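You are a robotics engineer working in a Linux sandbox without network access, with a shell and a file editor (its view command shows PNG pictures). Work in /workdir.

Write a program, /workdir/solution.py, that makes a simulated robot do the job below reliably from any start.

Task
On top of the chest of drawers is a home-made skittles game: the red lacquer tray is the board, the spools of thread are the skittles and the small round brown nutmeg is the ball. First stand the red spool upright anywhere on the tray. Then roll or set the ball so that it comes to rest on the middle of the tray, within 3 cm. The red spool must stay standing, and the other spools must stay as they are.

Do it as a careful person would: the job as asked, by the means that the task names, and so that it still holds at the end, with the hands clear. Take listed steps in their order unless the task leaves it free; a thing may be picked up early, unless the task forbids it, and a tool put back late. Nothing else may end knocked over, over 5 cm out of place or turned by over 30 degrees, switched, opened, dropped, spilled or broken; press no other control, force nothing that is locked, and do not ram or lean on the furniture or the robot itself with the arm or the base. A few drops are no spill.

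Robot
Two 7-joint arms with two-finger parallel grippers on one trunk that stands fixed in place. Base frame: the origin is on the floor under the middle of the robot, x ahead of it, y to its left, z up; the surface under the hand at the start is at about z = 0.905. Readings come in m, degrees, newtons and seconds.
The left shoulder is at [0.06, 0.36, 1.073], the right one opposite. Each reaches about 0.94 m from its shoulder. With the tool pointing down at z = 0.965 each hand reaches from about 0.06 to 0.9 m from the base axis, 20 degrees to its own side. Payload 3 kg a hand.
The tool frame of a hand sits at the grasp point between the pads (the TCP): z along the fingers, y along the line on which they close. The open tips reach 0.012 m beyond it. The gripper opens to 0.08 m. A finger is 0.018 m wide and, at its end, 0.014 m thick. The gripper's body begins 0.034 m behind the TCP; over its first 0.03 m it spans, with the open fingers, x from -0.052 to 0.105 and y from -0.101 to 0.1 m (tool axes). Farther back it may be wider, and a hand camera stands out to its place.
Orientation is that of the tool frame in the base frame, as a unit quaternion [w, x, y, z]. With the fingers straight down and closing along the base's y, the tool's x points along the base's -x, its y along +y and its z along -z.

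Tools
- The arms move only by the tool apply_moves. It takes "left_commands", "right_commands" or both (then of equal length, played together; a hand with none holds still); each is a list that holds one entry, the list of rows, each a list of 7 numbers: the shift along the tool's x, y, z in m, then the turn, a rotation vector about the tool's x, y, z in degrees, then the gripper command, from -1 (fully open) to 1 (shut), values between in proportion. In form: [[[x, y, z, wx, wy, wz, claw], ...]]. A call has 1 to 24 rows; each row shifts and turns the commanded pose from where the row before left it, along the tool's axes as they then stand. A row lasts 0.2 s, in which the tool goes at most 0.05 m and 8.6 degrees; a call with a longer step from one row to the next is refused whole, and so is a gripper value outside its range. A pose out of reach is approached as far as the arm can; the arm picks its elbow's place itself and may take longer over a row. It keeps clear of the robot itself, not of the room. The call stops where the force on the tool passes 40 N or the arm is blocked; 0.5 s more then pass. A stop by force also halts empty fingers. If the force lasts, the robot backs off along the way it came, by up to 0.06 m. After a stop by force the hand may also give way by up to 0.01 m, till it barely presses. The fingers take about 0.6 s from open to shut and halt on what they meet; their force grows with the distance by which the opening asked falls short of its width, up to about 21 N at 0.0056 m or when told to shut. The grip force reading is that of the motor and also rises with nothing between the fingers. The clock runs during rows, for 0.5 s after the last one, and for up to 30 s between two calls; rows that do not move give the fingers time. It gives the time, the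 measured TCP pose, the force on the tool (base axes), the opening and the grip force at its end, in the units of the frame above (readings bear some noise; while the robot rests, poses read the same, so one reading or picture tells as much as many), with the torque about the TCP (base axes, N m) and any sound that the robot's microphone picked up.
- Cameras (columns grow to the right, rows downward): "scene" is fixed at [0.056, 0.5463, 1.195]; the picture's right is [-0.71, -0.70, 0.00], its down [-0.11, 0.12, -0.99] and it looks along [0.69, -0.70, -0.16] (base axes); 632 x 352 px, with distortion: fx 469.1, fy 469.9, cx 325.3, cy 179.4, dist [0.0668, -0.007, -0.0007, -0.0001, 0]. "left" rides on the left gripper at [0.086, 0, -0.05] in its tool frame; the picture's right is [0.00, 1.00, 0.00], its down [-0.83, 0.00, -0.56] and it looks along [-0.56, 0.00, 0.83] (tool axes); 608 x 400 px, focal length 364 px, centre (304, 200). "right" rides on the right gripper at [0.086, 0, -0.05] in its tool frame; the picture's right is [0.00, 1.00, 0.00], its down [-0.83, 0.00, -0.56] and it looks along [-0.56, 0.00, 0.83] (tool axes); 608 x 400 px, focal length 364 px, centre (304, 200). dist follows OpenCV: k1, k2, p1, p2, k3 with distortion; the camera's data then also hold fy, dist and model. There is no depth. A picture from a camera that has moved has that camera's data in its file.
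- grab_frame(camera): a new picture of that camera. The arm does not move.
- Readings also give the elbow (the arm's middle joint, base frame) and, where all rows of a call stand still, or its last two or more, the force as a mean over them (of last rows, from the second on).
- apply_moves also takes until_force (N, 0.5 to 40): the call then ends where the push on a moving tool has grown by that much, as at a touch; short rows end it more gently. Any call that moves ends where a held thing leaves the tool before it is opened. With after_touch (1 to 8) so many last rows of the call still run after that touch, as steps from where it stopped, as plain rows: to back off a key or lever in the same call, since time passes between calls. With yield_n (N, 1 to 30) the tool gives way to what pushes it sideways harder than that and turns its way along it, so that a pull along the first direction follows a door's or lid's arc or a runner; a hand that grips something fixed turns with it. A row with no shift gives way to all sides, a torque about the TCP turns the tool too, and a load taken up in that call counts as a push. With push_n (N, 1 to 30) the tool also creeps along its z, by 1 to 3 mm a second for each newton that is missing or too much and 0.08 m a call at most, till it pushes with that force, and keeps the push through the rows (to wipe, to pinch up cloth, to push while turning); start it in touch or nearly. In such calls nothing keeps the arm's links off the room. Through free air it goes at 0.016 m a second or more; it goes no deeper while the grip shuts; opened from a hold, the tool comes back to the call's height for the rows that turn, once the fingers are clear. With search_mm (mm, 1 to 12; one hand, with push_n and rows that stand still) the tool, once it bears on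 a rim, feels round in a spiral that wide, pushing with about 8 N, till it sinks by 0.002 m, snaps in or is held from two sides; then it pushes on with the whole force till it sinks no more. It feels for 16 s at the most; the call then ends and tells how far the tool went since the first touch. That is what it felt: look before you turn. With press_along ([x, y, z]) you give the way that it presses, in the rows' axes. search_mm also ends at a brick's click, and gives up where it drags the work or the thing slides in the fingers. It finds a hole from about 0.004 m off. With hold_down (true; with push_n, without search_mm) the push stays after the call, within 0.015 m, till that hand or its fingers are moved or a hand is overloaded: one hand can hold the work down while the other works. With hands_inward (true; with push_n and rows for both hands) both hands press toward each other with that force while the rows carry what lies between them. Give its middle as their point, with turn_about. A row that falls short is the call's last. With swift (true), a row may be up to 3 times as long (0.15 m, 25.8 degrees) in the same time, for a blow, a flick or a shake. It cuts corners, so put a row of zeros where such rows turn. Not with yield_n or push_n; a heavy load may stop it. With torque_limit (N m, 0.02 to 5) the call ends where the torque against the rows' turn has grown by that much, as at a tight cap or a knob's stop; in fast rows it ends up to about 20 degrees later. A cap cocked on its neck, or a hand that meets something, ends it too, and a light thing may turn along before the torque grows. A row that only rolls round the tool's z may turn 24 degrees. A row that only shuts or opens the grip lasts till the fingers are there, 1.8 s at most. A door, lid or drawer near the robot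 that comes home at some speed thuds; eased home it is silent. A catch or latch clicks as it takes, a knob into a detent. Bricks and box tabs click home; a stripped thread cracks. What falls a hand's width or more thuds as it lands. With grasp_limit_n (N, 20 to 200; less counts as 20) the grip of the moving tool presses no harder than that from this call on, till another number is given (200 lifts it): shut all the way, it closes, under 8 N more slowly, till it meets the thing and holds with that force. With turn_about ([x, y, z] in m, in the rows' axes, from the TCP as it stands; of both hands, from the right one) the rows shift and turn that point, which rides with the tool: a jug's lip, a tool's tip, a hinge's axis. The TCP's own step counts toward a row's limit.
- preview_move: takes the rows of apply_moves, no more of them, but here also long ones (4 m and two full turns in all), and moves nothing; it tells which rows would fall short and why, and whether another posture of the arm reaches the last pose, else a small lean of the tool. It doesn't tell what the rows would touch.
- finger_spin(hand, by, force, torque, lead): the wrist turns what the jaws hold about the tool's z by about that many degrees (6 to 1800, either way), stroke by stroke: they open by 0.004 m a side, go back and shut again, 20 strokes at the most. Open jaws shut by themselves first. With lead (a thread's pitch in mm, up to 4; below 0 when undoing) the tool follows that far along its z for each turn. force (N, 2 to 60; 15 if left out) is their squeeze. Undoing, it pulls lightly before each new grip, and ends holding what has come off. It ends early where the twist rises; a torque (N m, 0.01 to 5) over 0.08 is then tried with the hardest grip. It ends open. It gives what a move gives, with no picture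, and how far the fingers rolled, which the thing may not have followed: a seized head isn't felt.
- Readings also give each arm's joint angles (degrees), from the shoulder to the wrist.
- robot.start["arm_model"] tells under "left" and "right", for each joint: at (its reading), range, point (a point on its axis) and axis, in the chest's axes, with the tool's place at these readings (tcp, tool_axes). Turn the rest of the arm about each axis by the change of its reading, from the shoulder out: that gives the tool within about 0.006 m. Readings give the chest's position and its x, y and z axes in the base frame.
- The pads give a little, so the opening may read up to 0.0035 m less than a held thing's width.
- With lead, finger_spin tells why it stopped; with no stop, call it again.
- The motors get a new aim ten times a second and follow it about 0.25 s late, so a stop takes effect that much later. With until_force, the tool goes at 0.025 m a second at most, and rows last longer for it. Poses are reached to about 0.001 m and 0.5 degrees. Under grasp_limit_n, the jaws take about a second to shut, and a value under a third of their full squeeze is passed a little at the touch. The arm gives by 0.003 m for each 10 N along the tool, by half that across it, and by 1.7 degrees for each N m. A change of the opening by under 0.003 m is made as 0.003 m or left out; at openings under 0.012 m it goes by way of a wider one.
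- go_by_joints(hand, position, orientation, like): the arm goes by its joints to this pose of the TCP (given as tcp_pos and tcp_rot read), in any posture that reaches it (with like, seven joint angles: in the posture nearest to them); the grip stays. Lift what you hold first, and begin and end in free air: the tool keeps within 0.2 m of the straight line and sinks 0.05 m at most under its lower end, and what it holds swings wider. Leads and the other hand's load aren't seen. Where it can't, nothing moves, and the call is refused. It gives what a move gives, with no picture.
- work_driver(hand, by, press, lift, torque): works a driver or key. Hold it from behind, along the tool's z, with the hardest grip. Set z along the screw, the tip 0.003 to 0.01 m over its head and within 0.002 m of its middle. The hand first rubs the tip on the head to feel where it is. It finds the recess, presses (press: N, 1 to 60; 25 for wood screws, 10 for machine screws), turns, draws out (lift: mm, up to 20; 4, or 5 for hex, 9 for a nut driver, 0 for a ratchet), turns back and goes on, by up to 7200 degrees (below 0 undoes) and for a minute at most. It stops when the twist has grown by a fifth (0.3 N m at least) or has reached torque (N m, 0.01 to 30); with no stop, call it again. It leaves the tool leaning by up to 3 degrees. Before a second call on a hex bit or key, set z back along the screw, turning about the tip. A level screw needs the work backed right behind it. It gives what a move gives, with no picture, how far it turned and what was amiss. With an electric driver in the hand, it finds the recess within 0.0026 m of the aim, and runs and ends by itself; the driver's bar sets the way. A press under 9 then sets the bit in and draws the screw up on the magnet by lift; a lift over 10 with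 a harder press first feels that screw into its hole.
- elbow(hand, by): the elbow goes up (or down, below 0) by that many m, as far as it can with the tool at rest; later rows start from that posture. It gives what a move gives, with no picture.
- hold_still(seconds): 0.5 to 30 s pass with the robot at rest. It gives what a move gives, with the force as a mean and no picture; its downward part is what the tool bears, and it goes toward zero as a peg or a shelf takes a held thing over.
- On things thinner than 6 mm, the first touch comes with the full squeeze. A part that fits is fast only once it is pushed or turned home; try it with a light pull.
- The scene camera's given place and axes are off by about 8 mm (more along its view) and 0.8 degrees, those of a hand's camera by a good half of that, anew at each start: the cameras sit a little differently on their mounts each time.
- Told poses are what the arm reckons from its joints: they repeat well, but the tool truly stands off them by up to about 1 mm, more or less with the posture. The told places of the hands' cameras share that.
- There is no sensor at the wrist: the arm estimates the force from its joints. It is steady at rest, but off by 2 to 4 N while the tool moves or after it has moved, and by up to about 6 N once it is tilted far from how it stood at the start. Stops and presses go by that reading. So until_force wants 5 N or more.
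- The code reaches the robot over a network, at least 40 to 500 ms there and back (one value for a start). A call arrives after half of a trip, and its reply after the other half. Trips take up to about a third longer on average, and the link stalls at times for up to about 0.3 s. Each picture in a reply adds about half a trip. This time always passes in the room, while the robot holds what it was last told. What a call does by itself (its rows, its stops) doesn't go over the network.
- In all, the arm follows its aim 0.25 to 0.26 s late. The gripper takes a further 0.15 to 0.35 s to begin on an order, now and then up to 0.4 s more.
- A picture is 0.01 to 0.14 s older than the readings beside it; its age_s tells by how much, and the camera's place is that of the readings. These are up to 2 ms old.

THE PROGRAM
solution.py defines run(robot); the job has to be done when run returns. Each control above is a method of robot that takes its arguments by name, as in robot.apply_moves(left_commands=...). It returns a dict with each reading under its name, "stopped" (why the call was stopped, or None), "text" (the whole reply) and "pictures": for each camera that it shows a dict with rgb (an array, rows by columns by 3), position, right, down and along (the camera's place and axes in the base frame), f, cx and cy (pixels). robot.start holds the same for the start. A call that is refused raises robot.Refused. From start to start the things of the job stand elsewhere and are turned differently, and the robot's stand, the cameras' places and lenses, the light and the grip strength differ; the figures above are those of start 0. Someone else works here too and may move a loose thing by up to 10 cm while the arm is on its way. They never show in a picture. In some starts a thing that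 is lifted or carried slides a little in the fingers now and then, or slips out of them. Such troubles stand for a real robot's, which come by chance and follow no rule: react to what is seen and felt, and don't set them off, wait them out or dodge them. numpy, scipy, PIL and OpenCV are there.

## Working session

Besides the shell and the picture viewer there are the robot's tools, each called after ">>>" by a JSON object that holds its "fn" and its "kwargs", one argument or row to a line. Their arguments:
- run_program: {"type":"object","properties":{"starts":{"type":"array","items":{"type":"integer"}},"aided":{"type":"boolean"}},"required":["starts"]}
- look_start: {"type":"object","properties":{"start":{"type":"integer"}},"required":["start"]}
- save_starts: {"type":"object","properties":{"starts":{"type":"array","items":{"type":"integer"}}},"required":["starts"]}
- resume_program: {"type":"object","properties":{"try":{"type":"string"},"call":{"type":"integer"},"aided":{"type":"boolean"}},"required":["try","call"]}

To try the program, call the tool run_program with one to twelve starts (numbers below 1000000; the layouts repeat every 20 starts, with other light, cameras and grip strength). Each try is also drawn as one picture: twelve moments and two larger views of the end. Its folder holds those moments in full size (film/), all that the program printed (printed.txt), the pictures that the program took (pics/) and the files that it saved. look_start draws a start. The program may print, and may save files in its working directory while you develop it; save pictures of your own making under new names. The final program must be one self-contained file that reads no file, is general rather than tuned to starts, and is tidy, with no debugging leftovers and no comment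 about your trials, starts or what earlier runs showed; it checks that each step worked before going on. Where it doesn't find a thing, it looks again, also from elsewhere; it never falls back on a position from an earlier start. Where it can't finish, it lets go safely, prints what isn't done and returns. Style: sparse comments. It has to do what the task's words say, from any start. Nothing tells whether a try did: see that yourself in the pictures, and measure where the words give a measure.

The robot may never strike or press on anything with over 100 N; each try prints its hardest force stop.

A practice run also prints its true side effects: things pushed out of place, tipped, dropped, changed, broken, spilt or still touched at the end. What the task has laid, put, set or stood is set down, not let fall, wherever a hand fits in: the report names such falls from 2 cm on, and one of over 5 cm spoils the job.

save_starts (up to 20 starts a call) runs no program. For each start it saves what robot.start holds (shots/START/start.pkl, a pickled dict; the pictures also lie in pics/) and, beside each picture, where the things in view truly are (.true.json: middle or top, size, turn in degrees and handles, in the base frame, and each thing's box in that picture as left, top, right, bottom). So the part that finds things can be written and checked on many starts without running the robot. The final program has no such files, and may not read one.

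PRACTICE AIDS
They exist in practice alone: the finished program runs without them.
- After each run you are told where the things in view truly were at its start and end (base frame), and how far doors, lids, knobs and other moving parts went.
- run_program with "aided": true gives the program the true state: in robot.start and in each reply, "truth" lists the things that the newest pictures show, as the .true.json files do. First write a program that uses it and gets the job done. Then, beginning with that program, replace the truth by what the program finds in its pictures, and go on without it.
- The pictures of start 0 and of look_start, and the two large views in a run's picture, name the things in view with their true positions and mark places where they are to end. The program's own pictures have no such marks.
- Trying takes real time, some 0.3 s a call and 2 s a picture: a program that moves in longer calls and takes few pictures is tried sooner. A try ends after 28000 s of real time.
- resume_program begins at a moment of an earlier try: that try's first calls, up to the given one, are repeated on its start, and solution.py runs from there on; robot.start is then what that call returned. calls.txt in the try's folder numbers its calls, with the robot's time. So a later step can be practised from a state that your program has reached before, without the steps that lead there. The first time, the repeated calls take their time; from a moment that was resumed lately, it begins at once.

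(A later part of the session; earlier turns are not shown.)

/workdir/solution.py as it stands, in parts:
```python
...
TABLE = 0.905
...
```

```bash
cd /workdir; cat build.py; wc -l dev/geo.py dev/see.py dev/plan.py dev/act.py dev/job.py; cat dev/geo.py; cat dev/job.py
```

```text
import sys,re
out=[]
for f in sys.argv[1:]:
    s=open(f'dev/{f}.py').read()
    s=re.sub(r'^from (geo|plan|truthscene|see|job|act) import .*\n','',s,flags=re.M)
    out.append(s.strip('\n'))
open('solution.py','w').write('\n\n\n'.join(out)+'\n')
  181 dev/geo.py
  352 dev/see.py
  195 dev/plan.py
   76 dev/act.py
  220 dev/job.py
 1024 total
from dataclasses import dataclass, field
from itertools import product

import cv2
import numpy as np
from scipy import ndimage
from scipy.optimize import least_squares, minimize
from scipy.spatial.transform import Rotation

TABLE = 0.905
TRAY_FLOOR = TABLE + 0.005
TRAY_RIM = TABLE + 0.020
TRAY_HALF = np.array([0.120, 0.165])
SPOOL_R, SPOOL_HALF, BALL_R = 0.012, 0.017, 0.011
UP = np.array([0.0, 0.0, 1.0])
SIDE = {"left": 1, "right": -1}
SHOULDER = {hand: np.array([0.06, 0.36 * side, 1.073]) for hand, side in SIDE.items()}
GRID_LOW = np.array([0.28, -0.48, TABLE])
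GRID_STEP = 0.004
GRID_SHAPE = (160, 265, 49)


# ---------------------------------------------------------------- geometry

def orient(yaw, pitch):
    """Tool axes. At (0, 0) the fingers point down; a positive pitch raises the camera side."""
    a, b = np.broadcast_arrays(np.radians(yaw), np.radians(pitch))
    ca, sa, cb, sb = np.cos(a), np.sin(a), np.cos(b), np.sin(b)
    return np.stack([np.stack([-ca * cb, -sa, -ca * sb], -1),
                     np.stack([-sa * cb, ca, -sa * sb], -1),
                     np.stack([sb, 0 * sb, -cb], -1)], -2)


def turn(degrees):
    c, s = np.cos(np.radians(degrees)), np.sin(np.radians(degrees))
    return np.array([[c, -s], [s, c]])


def length(v):
    return np.sqrt(np.sum(np.square(v), axis=-1))


def outside(flat, above):
    """Distance from an upright solid, given the distances from its outline and over its top."""
    return (np.hypot(np.maximum(flat, 0), np.maximum(above, 0))
            + np.minimum(np.maximum(flat, above), 0))


def box(xs, ys, zs, step):
    axes = [np.linspace(a, b, int(np.ceil(abs(b - a) / step)) + 1) for a, b in (xs, ys, zs)]
    return np.stack(np.meshgrid(*axes), -1).reshape(-1, 3)


HAND_BODY = np.vstack([
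    box((-0.022, 0.022), (-0.101, 0.101), (-0.034, -0.034), 0.015),
    box((-0.028, 0.028), (-0.103, 0.103), (-0.060, -0.120), 0.060),
    box((-0.052, -0.030), (-0.017, 0.017), (-0.040, -0.040), 0.012),
    box((-0.052, -0.052), (-0.017, 0.017), (-0.059, -0.078), 0.020),
    box((0.076, 0.102), (-0.016, 0.016), (-0.045, -0.045), 0.016),
    box((0.110, 0.110), (-0.016, 0.016), (-0.058, -0.080), 0.022),
    box((0.045, 0.060), (0.0, 0.0), (-0.070, -0.070), 0.015),
    box((-0.070, -0.070), (-0.070, 0.070), (-0.105, -0.140), 0.070)])


def finger_points(opening):
    h = opening / 2
    one = np.vstack([box((-0.009, 0.009), (h, h + 0.014), (-0.004, 0.012), 0.016),
                     box((-0.011, 0.011), (h + 0.004, h + 0.022), (-0.014, -0.014), 0.022),
                     box((-0.011, 0.011), (h + 0.010, h + 0.027), (-0.024, -0.024), 0.022)])
    return np.vstack([one, one * [1, -1, 1]])


def arm_posture(hand, tcp, yaw, pitch):
    """Spare reach (m), spare turn of the last joint (degrees) and points on wrist and forearm."""
    axes = orient(yaw, pitch)
    x, y, z = axes[..., 0], axes[..., 1], axes[..., 2]
    corner = tcp - 0.207 * z
    span = corner - SHOULDER[hand]
    out = span - np.sum(span * z, -1, keepdims=True) * z
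    out /= length(out)[..., None]
    wrist = corner - 0.088 * out
    arm = wrist - SHOULDER[hand]
    reach = length(arm)
    plain = yaw - np.degrees(np.arctan2(span[..., 1], span[..., 0]))
    roll = np.degrees(np.arctan2(-np.sum(out * y, -1), -np.sum(out * x, -1)))
    joint = SIDE[hand] * (plain + (roll - plain + 180) % 360 - 180)
    bend = np.arccos(np.clip((reach ** 2 + 0.393 ** 2 - 0.327 ** 2) / (0.786 * reach), -1, 1))
    back = -arm / reach[..., None] * np.cos(bend)[..., None] + UP * np.sin(bend)[..., None]
    links = np.stack([tcp - 0.13 * z, corner, wrist, wrist + 0.08 * back, wrist + 0.18 * back], -2)
    return 0.712 - reach, np.minimum(119 - joint, joint + 209), links


# ---------------------------------------------------------------- what is known of the scene

@dataclass
class Thing:
    centre: np.ndarray
    axis: np.ndarray = field(default_factory=UP.copy)
    is_ball: bool = False

    @property
    def lying(self):
        return abs(self.axis[2]) < 0.7

    def outline(self):
        """Points on what may meet something when the thing is carried."""
        if self.is_ball:
            return self.centre + box((-0.007, 0.007), (-0.007, 0.007), (-BALL_R, -BALL_R), 0.014)
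        across = np.cross(self.axis, UP) if self.lying else np.array([1.0, 0.0, 0.0])
        axes = np.array([across, np.cross(self.axis, across), self.axis])
        return self.centre + box((-SPOOL_R, SPOOL_R), (-SPOOL_R, SPOOL_R), (-SPOOL_HALF, SPOOL_HALF), 0.034) @ axes

    def distance(self, points):
        d = points - self.centre
        if self.is_ball:
            return outside(length(d[..., :2]), d[..., 2]).clip(0) - BALL_R
        if self.lying:
            along = d[..., :2] @ self.axis[:2]
            across = d[..., :2] @ (turn(90) @ self.axis[:2])
            flat = outside(np.abs(along) - SPOOL_HALF, np.abs(across) - SPOOL_R)
            return outside(flat, d[..., 2] - SPOOL_R)
        return outside(length(d[..., :2]) - SPOOL_R, d[..., 2] - SPOOL_HALF)


@dataclass
class Tray:
    centre: np.ndarray
    yaw: float

    def edge_distance(self, xy):
        q = np.abs((xy - self.centre) @ turn(self.yaw)) - TRAY_HALF + 0.018
        return outside(q[..., 0], q[..., 1]) - 0.018

    def point(self, local):
        return self.centre + np.asarray(local) @ turn(self.yaw).T


class Scene:
    def __init__(self):
        self.tray = None
        self.things = {}
        self.others = []
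        self.corners = None
        self.bulk = None

    @property
    def wall(self):
        return self.corners[1][0] + 0.002

    def on_chest(self, xy, margin=0.0):
        return np.all((xy > self.corners[0] + margin) & (xy < self.corners[1] - margin), -1)

    def set_bulk(self, heights):
        solid = np.arange(GRID_SHAPE[2]) * GRID_STEP < heights[..., None]
        self.bulk = (ndimage.distance_transform_edt(~solid) - 0.5) * GRID_STEP

    def ground(self, xy):
        return np.where(self.tray.edge_distance(xy) < 0, TRAY_FLOOR, TABLE)

    def distance(self, points, without=None):
        """Distance of points from all that stands on the chest, and from the wall."""
        cells = (points - GRID_LOW) / GRID_STEP
        beyond = length(cells - np.clip(cells, 0, np.array(GRID_SHAPE) - 1)) * GRID_STEP
        d = ndimage.map_coordinates(self.bulk, np.moveaxis(cells, -1, 0), order=1, mode="nearest")
        d = np.minimum(np.where(beyond > 0, np.hypot(d, beyond), d), self.wall - points[..., 0])
        rim = np.abs(self.tray.edge_distance(points[..., :2]) + 0.006) - 0.006
        d = np.minimum(d, outside(rim, points[..., 2] - TRAY_RIM))
        for thing in self.others + [thing for name, thing in self.things.items() if name != without]:
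            d = np.minimum(d, thing.distance(points))
        return d

    def hand_gap(self, tcp, yaw, pitch, opening, target=None):
        """Least distance of the hand from anything; its fingers may be next to the target."""
        axes = np.swapaxes(orient(yaw, pitch), -1, -2)
        body = HAND_BODY @ axes + tcp[..., None, :]
        fingers = finger_points(opening) @ axes + tcp[..., None, :]
        gap = np.minimum(self.distance(body, target), body[..., 2] - self.ground(body[..., :2]))
        return np.minimum(gap.min(-1), self.distance(fingers, target).min(-1))

    def arm_gap(self, links):
        return np.minimum(self.distance(links), links[..., 2] - TRAY_FLOOR).min(-1) - 0.052
from geo import *
from plan import *
from see import *
from act import *


# ---------------------------------------------------------------- the job

HIGH = TABLE + 0.345
VIEWPOINTS = [(0.45, 0.08), (0.56, -0.08), (0.60, 0.14), (0.43, -0.14), (0.50, 0.30), (0.55, -0.28)]
LEFT_SURVEY = [(0.54, 0.48, -35), (0.47, 0.34, 0), (0.62, 0.30, 0), (0.45, 0.18, 0), (0.60, 0.12, 0)]
STEPS = {"red": "stand the red spool on the tray", "ball": "set the ball on the middle of the tray"}


class Stuck(Exception):
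    pass


class Job:
    def __init__(self, robot):
        self.robot = robot
        self.arms = Arms(robot)
        self.scene = Scene()
        self.cameras = {hand: Camera() for hand in SIDE}
        self.skittles = []
        self.set_down = set()
        self.missed_at = []
        self.doubted = np.zeros(3)
        self.last_red = None

    def look(self):
        hand = self.arms.hand
        return View(self.cameras[hand], self.robot.grab_frame(camera=hand)["pictures"][hand])

    def travel(self, goal, opening=0.08):
        arms = self.arms
        goal = within_reach(arms.hand, goal)
        for _ in range(3):
            way = [goal]
            if self.scene.bulk is not None:
                widest = max(arms.opening, opening)
                way = route(self.scene, arms.hand, arms.pose, goal, widest, TABLE + 0.075, 0.02)
            if way:
                arms.aim_jaws(opening)
                if arms.move(way) and length(arms.pose[:3] - goal[:3]) < 0.02:
                    return
            arms.rise(0.04)
        raise Stuck("the hand finds no free way")

    def look_from(self, x, y, yaw=0, z=HIGH, pitch=15):
        self.travel(pose_of((x, y, z), yaw, pitch))
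        return self.look()

    def use(self, hand):
        if hand != self.arms.hand:
            self.travel(pose_of((0.34, 0.48 * SIDE[self.arms.hand], HIGH), 0, 0))
            self.arms.hand = hand

    def tray_views(self):
        """Nearer views of the spools on the tray, with the hand turned two ways."""
        (x, y), side = self.scene.tray.centre, SIDE[self.arms.hand]
        return [self.look_from(x - 0.01, y + 0.04 + 0.04 * side, -20 * (side > 0), TABLE + 0.21, 5),
                self.look_from(x - 0.01, y + 0.05 + 0.03 * side, -90 * side, TABLE + 0.25, 15)]

    def survey(self):
        scene, views = self.scene, []
        self.use("right")
        for x, y in VIEWPOINTS:
            views.append(self.look_from(x, y))
            scene.tray, fit = find_tray(views)
            if len(views) > 1 and fit > 0.4:
                break
        else:
            raise Stuck("the tray is not to be seen")
        views += self.tray_views()
        self.use("left")
        views += [self.look_from(*place) for place in LEFT_SURVEY] + self.tray_views()
        scene.corners = find_chest(views)
        calibrate(views, scene)
        scene.corners = find_chest(views)
        all_seen = self.update(views, 1.05)
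        self.skittles = scene.others
        scene.set_bulk(find_bulk(views, scene))
        if not all_seen:
            self.look_round()

    def update(self, views, least):
        """Takes over what the views show; tells whether the tray, the red spool and the ball are in them."""
        scene = self.scene
        tray, fit = find_tray(views)
        if fit > 0.4:
            scene.tray = tray
        red, others = find_spools(views, scene, least)
        if red and red.lying and self.last_red:
            # A spool falls top first, away from where it stood.
            top = self.last_red.axis if self.last_red.lying else red.centre - self.last_red.centre
            red.axis = red.axis * np.copysign(1, red.axis @ top)
        self.last_red = red or self.last_red
        scene.others = self.skittles + others
        found = {"red": red, "ball": find_ball(views, scene, least, [red, *scene.others])}
        scene.things = {name: thing for name, thing in found.items() if thing}
        return fit > 0.4 and len(scene.things) == 2

    def look_round(self):
        views = []
        for x, y in VIEWPOINTS:
            views.append(self.look_from(x, y))
            if len(views) > 1 + 2 * len(self.missed_at) and self.update(views, 1.05):
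                return
        self.update(views, 0.4)

    def approach(self, name):
        """Brings a hand just over the thing; gives the plan for it, or None if it has left its place."""
        thing = self.scene.things[name]
        plan = plan_for(self.scene, name, self.arms.hand, self.missed_at)
        if plan is None:
            raise Stuck("no hand fits round it")
        self.use(plan.hand)
        self.travel(raised(plan.pick, look_height(plan.pick[4])), plan.opening)
        seen_there_again = length(thing.centre - self.doubted) < 0.004
        if seen_there_again or still_there(self.look(), self.scene, thing):
            return plan
        self.doubted = thing.centre
        return None

    def take(self, plan):
        arms = self.arms
        arms.move([raised(plan.pick, min(arms.pose[2] - plan.pick[2], 0.03))], 0.015)
        arms.move([plan.pick], 0.01, until_force=10)
        if length(arms.pose[:3] - plan.pick[:3]) < 0.004:
            arms.grip(0)
            if not arms.holding:
                arms.grip(plan.opening)
        self.missed_at = [] if arms.holding else self.missed_at + [plan.pick[3]]
        return arms.holding

    def carry(self, plan, goal):
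        """Takes the held thing to just over the goal, low over the ground in case it slips."""
        arms = self.arms
        for _ in range(3):
            way = route(self.scene, arms.hand, arms.pose, raised(goal, 0.015), 0.024, plan.pick[2] + 0.028,
                        0.008, plan.name, plan.load)
            if way is None:
                return False
            if arms.move(way[:1], 0.012) and arms.holding and arms.move(way[1:], 0.02) and arms.holding:
                return True
            arms.wait(1.0)
            if not arms.holding:
                return False
        return False

    def put_down(self, pose):
        """Lowers the held thing to the touch and lets go; tells whether it was held to the end."""
        arms = self.arms
        for _ in range(4):
            before = arms.pose[2]
            arms.move([raised(pose, -0.004)], 0.003, until_force=6)
            if arms.pose[2] < pose[2] + 0.003 or before - arms.pose[2] < 0.003 or not arms.holding:
                break
        held = arms.holding
        if held:
            arms.grip(LET_GO)
        return held

    def let_go(self):
        """Sets down whatever is still held, right below the hand, and draws the hand up."""
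        arms = self.arms
        if arms.holding:
            self.put_down(pose_of((*arms.pose[:2], TABLE + 0.02), *arms.pose[3:]))
        arms.rise(HOVER)

    def shift(self, name):
        plan = self.approach(name)
        if plan is None:
            return
        self.set_down -= {name, "ball"}
        if self.take(plan):
            if self.carry(plan, plan.put):
                if self.put_down(plan.put):
                    self.set_down.add(name)
            elif self.arms.holding:
                self.carry(plan, plan.pick)
        self.let_go()

    def in_place(self, name):
        thing, tray = self.scene.things.get(name), self.scene.tray
        if thing is None or thing.lying or name not in self.set_down:
            return False
        off_middle = length(thing.centre[:2] - tray.centre)
        if thing.is_ball:
            return off_middle < 0.015
        return off_middle > 0.05 and tray.edge_distance(thing.centre[:2]) < -0.02

    def open_steps(self):
        return [name for name in STEPS if not self.in_place(name)]

    def work(self):
        self.survey()
        for _ in range(16):
            name = self.open_steps()[0]
            if name in self.scene.things:
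                self.shift(name)
                self.look_round()
            else:
                self.use("left" if self.arms.hand == "right" else "right")
                self.look_round()
                if name not in self.scene.things:
                    raise Stuck("it is not to be seen")
            if not self.open_steps():
                return
        raise Stuck("it keeps going wrong")


def run(robot):
    job = Job(robot)
    try:
        job.work()
    except (Stuck, robot.Refused) as trouble:
        print(f"Not done: {'; '.join(STEPS[name] for name in job.open_steps())} ({trouble}).")
        job.let_go()
```

```bash
cd /workdir; cat dev/see.py
```

```text
from geo import *


# ---------------------------------------------------------------- seeing

MOUNT_SPREAD = np.array([0.004, 0.004, 0.005, 0.008, 0.008, 0.008])
GRID_HALF = (np.array(GRID_SHAPE[:2]) - 1) * GRID_STEP / 2
GRID_MIDDLE = GRID_LOW[:2] + GRID_HALF
AROUND = np.stack([f(np.arange(20) * np.pi / 10) for f in (np.cos, np.sin)], -1)


def ramp(x, zero, one):
    return np.clip((x - zero) / (one - zero), 0, 1)


def unit(v):
    return v / length(v)[..., None]


def lattice(centre, half, step):
    xs, ys = (np.arange(-h, h + step / 2, step) for h in np.broadcast_to(half, 2))
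    return np.stack(np.meshgrid(xs, ys, indexing="ij"), -1) + centre[:2]


def at_height(xy, z):
    return np.concatenate([xy, np.broadcast_to(z, xy.shape[:-1])[..., None]], -1)


class Camera:
    """What is learnt about a hand's camera: how it sits on its mount, and the hue of the wood in it."""

    def __init__(self):
        self.error = np.zeros(6)
        self.wood_hue = None


class View:
    def __init__(self, camera, picture):
        self.camera = camera
        self.told = np.array(picture["position"], float)
        self.axes = np.array([picture[k] for k in ("right", "down", "along")], float).T
        self.f, self.middle = picture["f"], np.array([picture["cx"], picture["cy"]]) - 0.5
        rgb = np.asarray(picture["rgb"], np.float32)
        self.light = np.log(cv2.GaussianBlur(rgb[..., 1], (0, 0), 0.7) + 6)
        rgb = cv2.GaussianBlur(rgb, (0, 0), 1.1)
        r, g, b = np.moveaxis(rgb, -1, 0)
        hue = np.degrees(np.arctan2(3 ** 0.5 * (g - b), 2 * r - g - b)).astype(np.float32)
        self.saturation = 1 - (rgb.min(-1) + 1) / (rgb.max(-1) + 1)
        if camera.wood_hue is None:
            camera.wood_hue = float(np.median(hue[(hue > 12) & (hue < 30) & (self.saturation > 0.55)]))
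        self.hue = hue - camera.wood_hue
        cream = within(self.hue, 11, 25, 4) * within(self.saturation, 0.33, 0.63, 0.07)
        glare = ramp(r, 235, 248) * ramp(g, 185, 205)
        self.cream = np.maximum(cream * ramp(self.light - np.percentile(self.light, 20), 0.1, 0.4), glare)
        self.brown = (within(cv2.blur(self.hue, (3, 3)), 3.5, 8.5, 2.5)
                      * within(self.saturation, 0.52, 0.76, 0.09))
        self.wood = within(self.hue, -5, 9, 2) * ramp(self.saturation, 0.42, 0.5)
        rows, columns = np.indices(hue.shape)
        self.fingers = (rows > 0.69 * hue.shape[0]) & (np.abs(columns - self.middle[0]) > 0.3 * self.f)
        self.red = within(self.hue, -25, -8, 6) * ramp(self.saturation, 0.25, 0.4)

    def frame(self, error=None):
        error = self.camera.error if error is None else error
        return self.told + self.axes @ error[:3], self.axes @ Rotation.from_rotvec(error[3:]).as_matrix()

    @property
    def eye(self):
        return self.frame()[0]

    def project(self, points, error=None):
        eye, axes = self.frame(error)
        p = (points - eye) @ axes
        return self.f * p[..., :2] / np.maximum(p[..., 2:], 1e-3) + self.middle

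    def meet(self, pixels, z, error=None):
        """Where the rays of these pixels meet the level z."""
        eye, axes = self.frame(error)
        rays = at_height((pixels - self.middle) / self.f, 1.0) @ axes.T
        return eye + rays * ((z - eye[2]) / np.minimum(rays[..., 2], -1e-3))[..., None]

    def sample(self, image, points):
        """The image's values where it shows these points; NaN outside it."""
        pixels = self.project(points)
        return ndimage.map_coordinates(image, [pixels[..., 1], pixels[..., 0]], order=1, cval=np.nan)


def mean_seen(layers):
    return np.nansum(layers, 0) / np.maximum(np.isfinite(layers).sum(0), 1)


def within(x, low, high, soft):
    return np.nan_to_num(np.minimum(ramp(x, low - soft, low), ramp(x, high + soft, high)))


def round_fit(view, colour, image, full, centres, ring, width):
    """How well discs with this outline have the colour inside and a step down in the image all round."""
    def seen(layer, scale):
        return view.sample(layer, centres[:, None] + scale * ring)

    inside = np.nan_to_num((seen(colour, 0.3) + seen(colour, 0.65)) / 2).mean(-1)
    edge = np.tanh(np.nan_to_num(seen(image, 1 - width) - seen(image, 1 + width)) / full)
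    return inside * (edge.mean(-1) - 0.3 * edge.std(-1))


def top_fit(view, centres, width):
    ring = SPOOL_R * at_height(AROUND, 0.0)
    return round_fit(view, view.cream, view.light, 0.2, centres + UP * SPOOL_HALF, ring, width)


def ball_fit(view, centres, width):
    sight = unit(centres - view.eye)
    across = unit(np.cross(sight, [1.0, 0.0, 0.0]))
    ring = (BALL_R - 0.001) * AROUND @ np.stack([across, np.cross(sight, across)], -2)
    return round_fit(view, view.brown, view.hue, 2.5, centres, ring, width)


def peaks(view, fit, seeds):
    """The middles near these seeds, and level with them, where the fit is good; each with its fit."""
    found = []
    scores = fit(view, seeds, 0.3) if len(seeds) else np.zeros(1)
    while scores.max() > 0.35 and len(found) < 12:
        centre = seeds[scores.argmax()]
        scores[length((seeds - centre) * [1, 1, 2]) < 0.016] = 0
        for step, width in ((0.0008, 0.2), (0.0003, 0.08)):
            near = at_height(lattice(centre, 5 * step, step).reshape(-1, 2), centre[2])
            fits = fit(view, near, width)
            centre = np.average(near, axis=0, weights=np.exp((fits - fits.max()) / 0.02))
        found.append((centre, fit(view, centre[None], 0.25)[0]))
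    return [(centre, score) for centre, score in found if score > 0.5]


def resting_places(scene, rim=False):
    """Points on the chest's top and the tray's floor, and if asked on the tray's rim."""
    xy = lattice(GRID_MIDDLE, GRID_HALF, 0.002).reshape(-1, 2)
    edge = scene.tray.edge_distance(xy)
    level = at_height(xy, scene.ground(xy))[scene.on_chest(xy) | (edge < 0)]
    return np.vstack([level, at_height(xy[rim & (np.abs(edge + 0.003) < 0.007)], TRAY_RIM)])


def standing_spools(view, scene):
    seeds = resting_places(scene) + SPOOL_HALF * UP
    return peaks(view, top_fit, seeds[view.sample(view.cream, seeds + SPOOL_HALF * UP) > 0.5])


def balls(view, scene):
    seeds = resting_places(scene, rim=True) + BALL_R * UP
    return peaks(view, ball_fit, seeds[view.sample(view.brown, seeds) > 0.5])


def barrel_fit(view, centres, axes):
    """How well spools with these middles and axes show red thread between two light flanges."""
    across = unit(np.cross(axes, view.eye - centres))
    sides = np.stack([np.cross(across, axes), across], -2)

    def seen(layer, along, degrees, radius=SPOOL_R):
        ring = np.stack([f(np.radians(degrees)) for f in (np.cos, np.sin)], -1) @ sides
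        return view.sample(layer, (centres + along * axes)[:, None] + radius * ring)

    fit = np.mean([seen(view.red, along, [-40, 0, 40]) for along in (-0.007, 0.0, 0.007)], (0, 2))
    for end in (-1, 1):
        flange = seen(view.light, 0.015 * end, [-60, -20, 20, 60])
        thread = seen(view.light, 0.0105 * end, [-60, -20, 20, 60])
        beside = seen(view.light, 0.015 * end, [-90, 90], SPOOL_R + 0.002)
        rises = np.hstack([flange - thread, flange[:, ::3] - beside])
        fit = fit * np.sqrt(np.tanh(rises / 0.4).mean(-1).clip(0))
    return np.nan_to_num(fit)


def fallen_spool(views, scene, xy):
    """The lying red spool that fits best near these places, and the support that the views give it."""
    def spools(p):
        axes = at_height(np.stack([np.cos(p[:, 2]), np.sin(p[:, 2])], -1), 0.0)
        return at_height(p[:, :2], scene.ground(p[:, :2]) + SPOOL_R), axes

    def support(p):
        return sum(barrel_fit(view, *spools(p)) ** 2 for view in views)

    tries = np.vstack([at_height(xy, angle) for angle in np.radians(np.arange(0, 180, 12))])
    best = tries[support(tries).argmax()]
    for size in (0.008, 0.003, 0.003):
        near = best + box((-1, 1), (-1, 1), (-1, 1), 0.17) * [size, size, 0.2]
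        fits = support(near)
        best = np.average(near, axis=0, weights=np.exp((fits - fits.max()) / 0.04))
    centres, axes = spools(best[None])
    return Thing(centres[0], axes[0]), support(best[None])[0]


def red_by_cream(views, scene):
    """Places where red lies next to the colour of a flange."""
    places = resting_places(scene) + 2 * SPOOL_R * UP
    seen = [view.sample(cv2.dilate(view.cream, np.ones((41, 41))) * view.red, places) for view in views]
    best = np.nan_to_num(seen).max(0)
    return places[best >= min(0.5, best.max()), :2]


def find_tray(views):
    """Fits the tray's outline to its rim, which is redder than the wood round it."""
    step = 0.004
    points = at_height(lattice(GRID_MIDDLE, GRID_HALF, step), TRAY_RIM - 0.002)
    red = mean_seen([view.sample(view.red, points) for view in views]).astype(np.float32)
    best = (-np.inf,)
    for yaw in np.arange(-90.0, 90.0, 3.0):
        d = Tray(np.zeros(2), yaw).edge_distance(lattice(np.zeros(2), 0.216, step))
        kernel = (-np.sign(d) * (np.abs(d) < 0.010)).astype(np.float32)
        match = cv2.filter2D(red, -1, kernel, borderType=cv2.BORDER_CONSTANT)
        best = max(best, (match.max(), *points.reshape(-1, 3)[match.argmax(), :2], yaw))
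    straight = [[(side * TRAY_HALF[0], s * TRAY_HALF[1]), (side, 0)] for side in (-1, 1) for s in np.linspace(-0.85, 0.85, 24)]
    straight += [[(s * TRAY_HALF[0], side * TRAY_HALF[1]), (0, side)] for side in (-1, 1) for s in np.linspace(-0.8, 0.8, 18)]
    edge, normal = np.moveaxis(np.array(straight), 1, 0)

    def fit(p, width):
        tray = Tray(p[:2], p[2])
        pair = at_height(tray.point([edge - width * normal, edge + width * normal]), TRAY_RIM - 0.002)
        return mean_seen([np.subtract(*view.sample(view.red, pair)) for view in views]).mean()

    p = np.array(best[1:])
    for width in (0.004, 0.0015):
        simplex = p + np.vstack([np.zeros(3), np.diag([width, width, 400 * width])])
        p = minimize(lambda q: -fit(q, width), p, method="Nelder-Mead",
                     options=dict(initial_simplex=simplex, xatol=1e-3, fatol=1e-3)).x
    tray = Tray(p[:2], p[2])
    across = at_height(tray.point([edge + out * normal for out in (0.012, -0.008, -0.004, 0.0, 0.004)]), TRAY_RIM)
    profiles = np.array([view.sample(view.red, across) for view in views])
    return tray, mean_seen(profiles[:, 1:].max(1) - profiles[:, 0]).mean()


def support_of(group):
    return sum(fit ** 2 for _, _, fit in group)


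def gather(sightings, radius):
    """Groups (view, centre, fit) sightings of one place; the best supported group comes first."""
    groups = []
    for sighting in sorted(sightings, key=lambda s: -s[2]):
        near = [g for g in groups if length((g[0][1] - sighting[1]) * [1, 1, 1.5]) < radius]
        if near:
            near[0].append(sighting)
        else:
            groups.append([sighting])
    return sorted(groups, key=support_of, reverse=True)


def place_of(group):
    weights = [fit ** 4 / length(centre - view.eye) ** 2 for view, centre, fit in group]
    return np.average([centre for _, centre, _ in group], axis=0, weights=weights)


def sightings_of(finder, views, scene):
    return [(view, centre, fit) for view in views for centre, fit in finder(view, scene)]


def calibrate(views, scene):
    """Finds the cameras' mount errors that make all sightings of the spools' tops agree."""
    cameras = list({id(view.camera): view.camera for view in views}.values())
    clear = [s for s in sightings_of(standing_spools, views, scene) if s[2] > 0.85]
    marks = [[(view, view.project(centre + UP * SPOOL_HALF), group[0][1][2] + SPOOL_HALF)
              for view, centre, _ in group] for group in gather(clear, 0.022) if len(group) > 1]

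    def misfit(p):
        errors = p.reshape(-1, 6) * MOUNT_SPREAD
        parts = [p]
        for mark in marks:
            xy = np.array([view.meet(pixel, z, errors[cameras.index(view.camera)])[:2] for view, pixel, z in mark])
            parts.append((xy - np.mean(xy, 0)).ravel() / 0.0006)
        return np.concatenate(parts)

    best = least_squares(misfit, np.zeros(6 * len(cameras)), loss="soft_l1", f_scale=1.5).x
    for camera, error in zip(cameras, best.reshape(-1, 6)):
        camera.error = error * MOUNT_SPREAD


def redness(views, centre):
    """How red the thread of a standing spool is, from the views that show its side."""
    total = weight = 0.0
    for view in views:
        sight = view.eye - centre
        toward = unit(sight * [1, 1, 0])
        side = centre + 0.011 * toward + np.outer([-0.008, -0.004, 0.0, 0.004], UP)
        red = view.sample(view.red, side).mean()
        slant = ramp(length(sight[:2]) / sight[2], 0.12, 0.4)
        if np.isfinite(red):
            total, weight = total + slant * red, weight + slant
    return total / (weight + 0.05)


def find_spools(views, scene, least):
    """The red spool, standing or lying (None if the views give it too little support), and the others."""
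    red, best = fallen_spool(views, scene, red_by_cream(views, scene))
    if best < 1.2:
        red, best = None, least
    others = []
    for group in gather(sightings_of(standing_spools, views, scene), 0.01):
        spool = Thing(place_of(group))
        if redness(views, spool.centre) > 0.5:
            if support_of(group) > best:
                red, best = spool, support_of(group)
        elif len(group) > 1 and scene.tray.edge_distance(spool.centre[:2]) < 0:
            others.append(spool)
    return red, [spool for spool in others if red is None or length(spool.centre - red.centre) > 0.022]


def find_ball(views, scene, least, spools):
    def agreement(group):
        return sum(fit ** 2 * np.exp(-(length(centre - place_of(group)) / 0.005) ** 2) for _, centre, fit in group)

    groups = [group for group in gather(sightings_of(balls, views, scene), 0.01)
              if support_of(group) > least and max(fit for _, _, fit in group) > 0.65 * least
              and all(spool.distance(place_of(group)) > 0.008 for spool in spools if spool)]
    return Thing(place_of(max(groups, key=agreement)), is_ball=True) if groups else None


def still_there(view, scene, thing):
    if thing.lying:
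        spool, support = fallen_spool([view], scene, lattice(thing.centre, 0.012, 0.002).reshape(-1, 2))
        seen = [spool.centre] if support > 0.6 and abs(spool.axis @ thing.axis) > 0.97 else []
    else:
        seen = [centre for centre, _ in (balls if thing.is_ball else standing_spools)(view, scene)]
    return any(length(centre - thing.centre) < 0.006 for centre in seen)


def find_chest(views):
    """The low and the high corner of the chest's wooden top."""
    points = at_height(lattice(GRID_MIDDLE, GRID_HALF, 0.002), TABLE)
    wood = mean_seen([view.sample(view.wood, points) for view in views]) > 0.5
    bands = ndimage.label(wood.mean(1) > 0.2)[0]
    rows = bands == 1 + np.bincount(bands)[1:].argmax()
    xs, ys = points[rows, 0, 0], points[0, wood[rows].mean(0) > 0.3, 1]
    return np.array([xs[0], ys[0]]), np.array([xs[-1], ys[-1]])


def find_bulk(views, scene):
    """Heights of the large things: what is left when all space seen against wood or wall is cut away."""
    xy = lattice(GRID_MIDDLE, GRID_HALF, GRID_STEP)
    area = scene.on_chest(xy) & (scene.tray.edge_distance(xy) > 0.004)
    cells = np.argwhere(np.broadcast_to(area[..., None], GRID_SHAPE))
    hidden = area.copy()
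    for view in views:
        pixels = np.moveaxis(np.indices(view.hue.shape)[::-1], 0, -1)
        wall = ((view.meet(pixels, TABLE)[..., 0] > scene.wall - 0.006) & (view.hue > 4)
                & (view.saturation > 0.27) & (view.light > np.median(view.light) - 0.1))
        free = cv2.medianBlur(np.uint8((wall | (view.wood > 0.5)) & ~view.fingers), 5)
        free = cv2.dilate(cv2.erode(free, np.ones((11, 11))), np.ones((9, 9))).astype(np.float32)
        cells = cells[~(view.sample(free, GRID_LOW + (cells + [0, 0, 0.5]) * GRID_STEP) > 0.5)]
        hidden &= ~(view.sample(free, at_height(xy, TABLE)) > 0.5)
    solid = np.zeros(GRID_SHAPE, bool)
    solid[tuple(cells.T)] = True
    begun = np.maximum.accumulate(solid, -1)
    heights = np.minimum.accumulate(solid | ~begun, -1).sum(-1) * GRID_STEP * begun[..., 17]
    heights = ndimage.grey_closing(heights, (5, 5))
    large = ndimage.binary_opening(heights > 0.02, np.ones((5, 5)))
    large = ndimage.binary_propagation(ndimage.binary_opening(hidden, np.ones((8, 8))), mask=large)
    return np.minimum(heights, (GRID_SHAPE[2] - 3) * GRID_STEP) * ndimage.binary_dilation(large)
```

```bash
cd /workdir; cat dev/plan.py dev/act.py
```

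```text
from geo import *


# ---------------------------------------------------------------- planning

YAWS = np.arange(-240.0, 241.0, 10.0)
PITCHES = [0, -8, -15, -20, -25, -30, -35, 10, 20, 30, 35, 40, 45, 50]
RIGHTINGS = [(-30, 55), (-22, 55), (-30, 45), (-15, 58), (45, -35), (38, -35), (48, -27)]
HOVER = 0.06
LET_GO = 0.040
# Grips: the opening, the thing's offset along the tool's x and y, and a bonus.
PLAIN_GRIPS = [(0.050, 0.0, 0.0, 0.0), (0.036, 0.0, 0.0, -0.006)]
AWKWARD_GRIPS = [grip for side in (-1, 1) for grip in (
    (0.036, 0.004 * side, 0.0, 0.0), (0.044, 0.0, 0.007 * side, 0.0), (0.080, 0.0, 0.024 * side, -0.015))]


@dataclass
class Hold:
    """A way to take a thing: `middle` is its middle in tool axes, `rest` that middle's height once put down."""
    yaws: np.ndarray
    pitch: float
    put_pitch: float
    middle: np.ndarray
    rest: float


@dataclass
class Plan:
    name: str
    hand: str
    pick: np.ndarray
    opening: float
    put: np.ndarray
    load: np.ndarray


def pose_of(tcp, yaw, pitch):
    return np.array([*tcp, yaw, pitch], float)


def raised(pose, height):
    return pose + [0, 0, height, 0, 0]


def lowest_grip(pitch):
    """Height of the TCP over the ground when the finger tips are just clear of it."""
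    a = np.radians(abs(pitch))
    return 0.012 * np.cos(a) + 0.009 * np.sin(a) + 0.0025


def holds_standing(thing):
    for pitch in PITCHES:
        above, rest = (lowest_grip(pitch) - BALL_R, BALL_R) if thing.is_ball else (0.013, SPOOL_HALF)
        yield Hold(YAWS, pitch, pitch, -above * UP @ orient(0, pitch), rest)


def yaws_from(axis, turns):
    heading = np.degrees(np.arctan2(axis[1], axis[0]))
    return np.add.outer((heading + np.array(turns)) % 360, [-360, 0]).ravel()


def holds_righting(top):
    """Takes a lying spool near the end that `top` points to, and turns that end up."""
    for pitch, put_pitch in RIGHTINGS:
        swing = np.radians(put_pitch - pitch)
        middle = np.array([0.011 * np.sign(swing), 0.0, SPOOL_R - lowest_grip(pitch)]) @ orient(0, pitch)
        rest = SPOOL_HALF * abs(np.sin(swing)) + SPOOL_R * np.cos(swing)
        yield Hold(yaws_from(-np.sign(swing) * top, [0]), pitch, put_pitch, middle, rest)


def holds_lying(axis, turns):
    for pitch, end in product(PITCHES, (1, -1)):
        middle = (SPOOL_R - lowest_grip(pitch)) * UP @ orient(0, pitch)
        yield Hold(yaws_from(end * axis, turns), pitch, pitch, middle, SPOOL_R)


def rate(scene, hand, tcp, yaw, pitch, opening, target):
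    """Merit of hand poses; minus infinity where they are out of reach or touch something."""
    reach, roll, links = arm_posture(hand, tcp, yaw, pitch)
    usable = (reach > 0.002) & (roll > 15) & (np.abs(yaw) <= YAWS.max())
    gap = np.full(yaw.shape, -1.0)
    gap[usable] = np.minimum(scene.arm_gap(links[usable]),
                             scene.hand_gap(tcp[usable], yaw[usable], pitch, opening, target))
    merit = (np.minimum(gap, 0.016) + np.minimum(gap, 0.008) + 0.25 * np.minimum(reach, 0.02)
             + 1e-4 * np.minimum(roll, 35) - 2e-4 * abs(pitch) - 1e-5 * np.abs(yaw))
    return np.where(gap > 0.0025, merit, -np.inf)


def plan_shift(scene, name, holds, grips, spots, current, failed):
    """Best way to take a thing and set it on one of the (xy, merit) spots; None if there is none."""
    thing = scene.things[name]
    best, best_merit = None, -np.inf
    for hold, hand in product(holds, SIDE):
        picks = []
        for opening, x, y, bonus in grips:
            tcp = thing.centre - orient(hold.yaws, hold.pitch) @ (hold.middle + [x, y, 0])
            merit = rate(scene, hand, tcp, hold.yaws, hold.pitch, opening, name) + bonus
            merit += 0.002 * (hand == current) - sum(0.02 * ((hold.yaws - yaw + 25) % 180 < 50) for yaw in failed)
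            if merit.max() + 0.03 > best_merit:
                picks.append((opening, tcp, merit))
        for xy, worth in spots if picks else []:
            ends = np.append(xy, scene.ground(xy) + hold.rest) - orient(YAWS, hold.put_pitch) @ hold.middle
            put = rate(scene, hand, ends, YAWS, hold.put_pitch, LET_GO, name)
            for opening, tcp, pick in picks:
                total = pick[:, None] + 0.6 * put + worth - 2e-5 * np.abs(hold.yaws[:, None] - YAWS)
                i, j = np.unravel_index(np.argmax(total), total.shape)
                if total[i, j] > best_merit:
                    load = (thing.outline() - thing.centre) @ orient(hold.yaws[i], hold.pitch) + hold.middle
                    best_merit = total[i, j]
                    best = Plan(name, hand, pose_of(tcp[i], hold.yaws[i], hold.pitch), opening,
                                pose_of(ends[j], YAWS[j], hold.put_pitch), load)
    return best


def spool_spots(scene, places):
    """The free ones of these places on the tray; those off the ball's way to the middle count more."""
    ball, spots = scene.things.get("ball"), []
    for xy in scene.tray.point(list(places)):
        if scene.distance(np.array([[*xy, TRAY_FLOOR + SPOOL_HALF]]), "red")[0] > 0.035:
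            worth = -0.02 * length(xy - scene.things["red"].centre[:2])
            if ball:
                way = np.linspace(ball.centre[:2], scene.tray.centre, 30)
                worth += 0.25 * min(length(way - xy).min(), 0.06)
            spots.append((xy, worth))
    return spots


def plan_for(scene, name, current, failed):
    """Plans the thing's next move; `failed` lists the yaws at which the hand has missed it."""
    thing = scene.things[name]
    ends = product((-0.065, 0.0, 0.065), (-0.105, 0.105))
    spots = [(scene.tray.centre, 0.0)] if thing.is_ball else spool_spots(scene, ends)
    if thing.lying:
        open_ground = spool_spots(scene, product((-0.02, 0.02), (-0.04, 0.0, 0.04)))
        choices = [(holds_righting(thing.axis), PLAIN_GRIPS, spots),
                   (holds_righting(-thing.axis), PLAIN_GRIPS, spots),
                   (holds_lying(thing.axis, [0, 90]), PLAIN_GRIPS[:1], open_ground),
                   (holds_lying(thing.axis, [0]), PLAIN_GRIPS[1:], open_ground),
                   (holds_lying(thing.axis, [-25, -12, 12, 25, 65, 78, 102, 115]), PLAIN_GRIPS[:1], open_ground)]
    else:
        choices = [(holds_standing(thing), grips, spots) for grips in (PLAIN_GRIPS, AWKWARD_GRIPS)]
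    return next(filter(None, (plan_shift(scene, name, *choice, current, failed) for choice in choices)), None)


def look_height(pitch):
    """How far over a grip the hand's camera sees the thing well."""
    return 0.03 if pitch > -10 else HOVER - 0.0004 * pitch


def within_reach(hand, pose):
    pose = pose.copy()
    for _ in range(4):
        lack = 0.006 - arm_posture(hand, pose[:3], pose[3], pose[4])[0]
        if lack > 0:
            inward = SHOULDER[hand][:2] - pose[:2]
            pose[:2] += lack * inward / length(inward)
    return pose


def steps(a, b, shift, degrees):
    count = max(1, int(np.ceil(max(length(b[:3] - a[:3]) / shift, length(b[3:] - a[3:]) / degrees))))
    return np.linspace(a, b, count + 1)[1:]


def way_gaps(scene, hand, poses, opening, target, load):
    tcp, yaw, pitch = poses[:, :3], poses[:, 3], poses[:, 4]
    reach, roll, links = arm_posture(hand, tcp, yaw, pitch)
    gap = np.minimum(scene.hand_gap(tcp, yaw, pitch, opening, target), scene.arm_gap(links))
    if load is not None:
        carried = load @ np.swapaxes(orient(yaw, pitch), -1, -2) + tcp[:, None]
        gap = np.minimum(gap, scene.distance(carried, target).min(-1))
    return np.where((reach > -0.004) & (roll > 3), gap, -1.0)


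def route(scene, hand, start, goal, opening, lowest, wanted, target=None, load=None):
    """The lowest up-across-down way that keeps the wanted gap, else the clearest; None if all touch."""
    ends = way_gaps(scene, hand, np.array([start, goal]), opening, target, load)
    hub = np.append(scene.tray.centre, 0.0)
    best, best_gap = None, -np.inf
    for height in lowest + np.array([0.0, 0.01, 0.02, 0.04, 0.07, 0.11, 0.15, 0.2]):
        a, b = (within_reach(hand, raised(p, max(height - p[2], 0))) for p in (start, goal))
        hub[2] = max(a[2], b[2])
        half = (a[:3] + b[:3]) / 2
        for between in ([], [pose_of(half, *a[3:])], [pose_of(half, *b[3:])], np.linspace(a, b, 7)[1:-1],
                        np.linspace(pose_of(hub, *a[3:]), pose_of(hub, *b[3:]), 5)):
            way = [start, a, *(within_reach(hand, p) for p in between), b, goal]
            poses = np.vstack([steps(p, q, 0.01, 4.0) for p, q in zip(way, way[1:])])
            needed = np.minimum.reduce([np.full(len(poses), wanted)] + [
                gap + 0.15 * length(poses[:, :2] - end[:2]) for gap, end in zip(ends, (start, goal))])
            gaps = way_gaps(scene, hand, poses, opening, target, load)
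            if np.all(gaps > needed - 0.001):
                return way[1:]
            if gaps.min() > best_gap + 0.001:
                best, best_gap = way[1:], gaps.min()
    return best if best_gap > min(0.003, ends.min() - 0.001) else None
from geo import *
from plan import *


# ---------------------------------------------------------------- moving

class Arms:
    """Moves one hand at a time through poses of x, y, z, yaw and pitch."""

    def __init__(self, robot):
        self.robot, self.state = robot, robot.start
        self.hand = "left"
        self.yaw = {hand: 0.0 for hand in SIDE}
        self.claw = {hand: -1.0 for hand in SIDE}

    @property
    def frame(self):
        w, x, y, z = self.state[self.hand + "_tcp_rot"]
        return np.array(self.state[self.hand + "_tcp_pos"], float), Rotation.from_quat([x, y, z, w]).as_matrix()

    @property
    def pose(self):
        tcp, axes = self.frame
        yaw, last = np.degrees(np.arctan2(-axes[0, 1], axes[1, 1])), self.yaw[self.hand]
        return pose_of(tcp, last + (yaw - last + 180) % 360 - 180, np.degrees(np.arctan2(axes[2, 0], -axes[2, 2])))

    @property
    def opening(self):
        return self.state[self.hand + "_opening"]

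    @property
    def holding(self):
        return self.claw[self.hand] == 1 and 0.014 < self.opening < 0.038

    def play(self, rows, **guard):
        rows = [[*map(float, row), self.claw[self.hand]] for row in rows]
        self.state = self.robot.apply_moves(**{self.hand + "_commands": [rows]}, **guard)
        return not self.state["stopped"]

    def wait(self, seconds):
        self.state = self.robot.hold_still(seconds=seconds)

    def aim_jaws(self, opening):
        self.claw[self.hand] = float(np.clip(1 - opening / 0.04, -1, 1))

    def grip(self, opening):
        self.aim_jaws(opening)
        if not self.play(np.zeros((4, 6))):
            self.play(np.zeros((4, 6)))

    def move(self, way, shift=0.04, **guard):
        """Goes through the poses in rows of that shift at most; tells whether nothing stopped it."""
        poses = [self.pose]
        for goal in way:
            if goal is way[-1] or length((goal - poses[-1]) * [1, 1, 1, 0.001, 0.001]) > 0.0007:
                poses += list(steps(poses[-1], goal, shift, 7.0))
        poses = poses[1:] + poses[-1:]
        for first in range(0, len(poses), 24):
            part, rows = poses[first:first + 24], []
            tcp, axes = self.frame
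            for pose in part:
                aim = orient(*pose[3:])
                spin = Rotation.from_matrix(axes.T @ aim).as_rotvec(degrees=True)
                rows.append(np.append(axes.T @ (pose[:3] - tcp), spin))
                tcp, axes = pose[:3], aim
            self.yaw[self.hand] = part[len(part) // 2][3]
            arrived = self.play(rows, **guard)
            self.yaw[self.hand] = self.pose[3]
            if not arrived:
                return False
        return True

    def rise(self, height, shift=0.015):
        goal = within_reach(self.hand, raised(self.pose, height))
        if not self.move([goal], shift):
            self.move([goal], shift)
```

```bash
cd /workdir; python3 - <<'E'
s=open('dev/job.py').read()
s=s.replace('fit > 0.4','fit > TRAY_SEEN')
s=s.replace('HIGH = TABLE + 0.345\n','HIGH = TABLE + 0.345\nTRAY_SEEN = 0.55\n')
open('dev/job.py','w').write(s)
E
grep -n TRAY_SEEN dev/job.py; cat dev/devlog.py; cat ev.sh; python3 build.py geo see plan act job devlog; cp solution.py base3.py; cat dev/t_hull.py
```

```text
10:TRAY_SEEN = 0.55
72:            if len(views) > 1 and fit > TRAY_SEEN:
92:        if fit > TRAY_SEEN:
103:        return fit > TRAY_SEEN and len(scene.things) == 2
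import pickle, sys, time, traceback
LOG=[]
def _wrap(cls,name,show):
    f=getattr(cls,name)
    def g(self,*a,**k):
        r=f(self,*a,**k); show(self,r,*a,**k); return r
    setattr(cls,name,g)
def _r(x,n=3): return None if x is None else np.round(x,n).tolist()
def _mv(a,r,way,*x,**k):
    s=a.state; h=a.hand; e=a.pose-way[-1]
    print(f"  t={s['t']} {h} to {_r(way[-1])} n{len(way)} err {_r(e*[1000,1000,1000,1,1],1)} open {a.opening} F {s[h+'_wrist_force']} q7 {s[h+'_joint angles'][-1]}", 'STOP '+str(s['stopped'])[:90] if s['stopped'] else '')
_wrap(Arms,'move',_mv)
_wrap(Arms,'grip',lambda a,r,o: print('  grip',o,'->',a.opening))
_wrap(Job,'update',lambda j,r,v,s: print('UPDATE',len(v),r,'tray',_r(j.scene.tray.centre,4),_r(j.scene.tray.yaw,1),{k:_r(t.centre,4)+([_r(t.axis,2)] if t.lying else []) for k,t in j.scene.things.items()},len(j.scene.others)))
_fa=still_there
def still_there(v,s,t):
    r=_fa(v,s,t); print('RECHECK','ball' if t.is_ball else 'red',r or None); return r
_wrap(Job,'survey',lambda j,r: (print('SURVEY',_r(j.scene.corners),{h:(_r(c.error[:3]*1000,1),_r(np.degrees(c.error[3:]),2)) for h,c in j.cameras.items()})))
_wrap(Job,'take',lambda j,r,p: print('TAKE',r))
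_wrap(Job,'carry',lambda j,r,p,g: print('CARRY',r,p.name))
_wrap(Job,'put_down',lambda j,r,p: print('PUT',r))
_pf=plan_for
def plan_for(*a):
    t=time.time(); p=_pf(*a); print('PLAN',p and (p.name,p.hand,_r(p.pick),p.opening,_r(p.put)),round(time.time()-t,1)); return p
class _Robot:
    def __init__(s,r): s._r=r; s.start=r.start; s.Refused=r.Refused
    def __getattr__(s,n): return getattr(s._r,n)
    def grab_frame(s,camera):
        r=s._r.grab_frame(camera=camera)
        tag=[f.name for f in traceback.extract_stack() if f.name in('survey','look_round','approach')][-1]
        LOG.append(dict(tag=tag,cam=camera,pic=r['pictures'][camera],truth=r.get('truth'))); print('  look',len(LOG)-1,tag); return r
_run=run
def run(robot):
    out=sys.stdout; sys.stdout=open('dbg.txt','w',buffering=1)
    try: _run(_Robot(robot))
    finally:
        pickle.dump(LOG,open('log.pkl','wb')); sys.stdout=out
        print(*[l[:150] for l in open('dbg.txt') if l.startswith(('RECHECK red None','RECHECK ball None','TAKE F','CARRY F','PUT F','Not done'))],sep='')
#!/bin/bash
grep -E '^(PLAN|TAKE F|CARRY F|PUT|DROPPED|UPDATE|RECHECK .* None|Not done)' runs/$1/dbg.txt | sed -E 's/tray \[[^]]*\] [-0-9.]+ //; s/[][(),'"'"']//g' | cut -c1-150
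from data import *
from see import *
from truthscene import vac_heights
sys.path.insert(0,'/workdir'); import tile
import warnings,time; warnings.simplefilter('ignore')
np.set_printoptions(suppress=True,linewidth=200,precision=1)
ims=[]
def survey(L):
    cams={h:Camera() for h in SIDE}
    V=[View(cams[l['cam']],l['pic']) for l in L if l['tag']=='survey']; sc=Scene()
    sc.tray,q=find_tray(V[:2]); sc.corners=find_chest(V); calibrate(V,sc); sc.corners=find_chest(V); sc.tray,q=find_tray(V)
    return cams,V,sc
if __name__=='__main__':
  for name,L in runs(sys.argv[1:]):
    T=start_truth(name); vac=[o for o in T if o['name']=='hand vacuum'][0]['centre']
    cams,V,sc=survey(L); H=find_bulk(V,sc); W=vac_heights(vac)
    cm=lambda H: cv2.applyColorMap(np.uint8(np.clip(H/0.2,0,1)*255),cv2.COLORMAP_TURBO)[:,100:]
    ims+=[cm(H),cm(0.1+(H-W)*2)]
    print(name,(sc.corners[0]-vac[:2])*1000,(sc.corners[1]-vac[:2])*1000,H.max())
  tile.tile(ims,6,'/workdir/pics/t.png',1.9)
```

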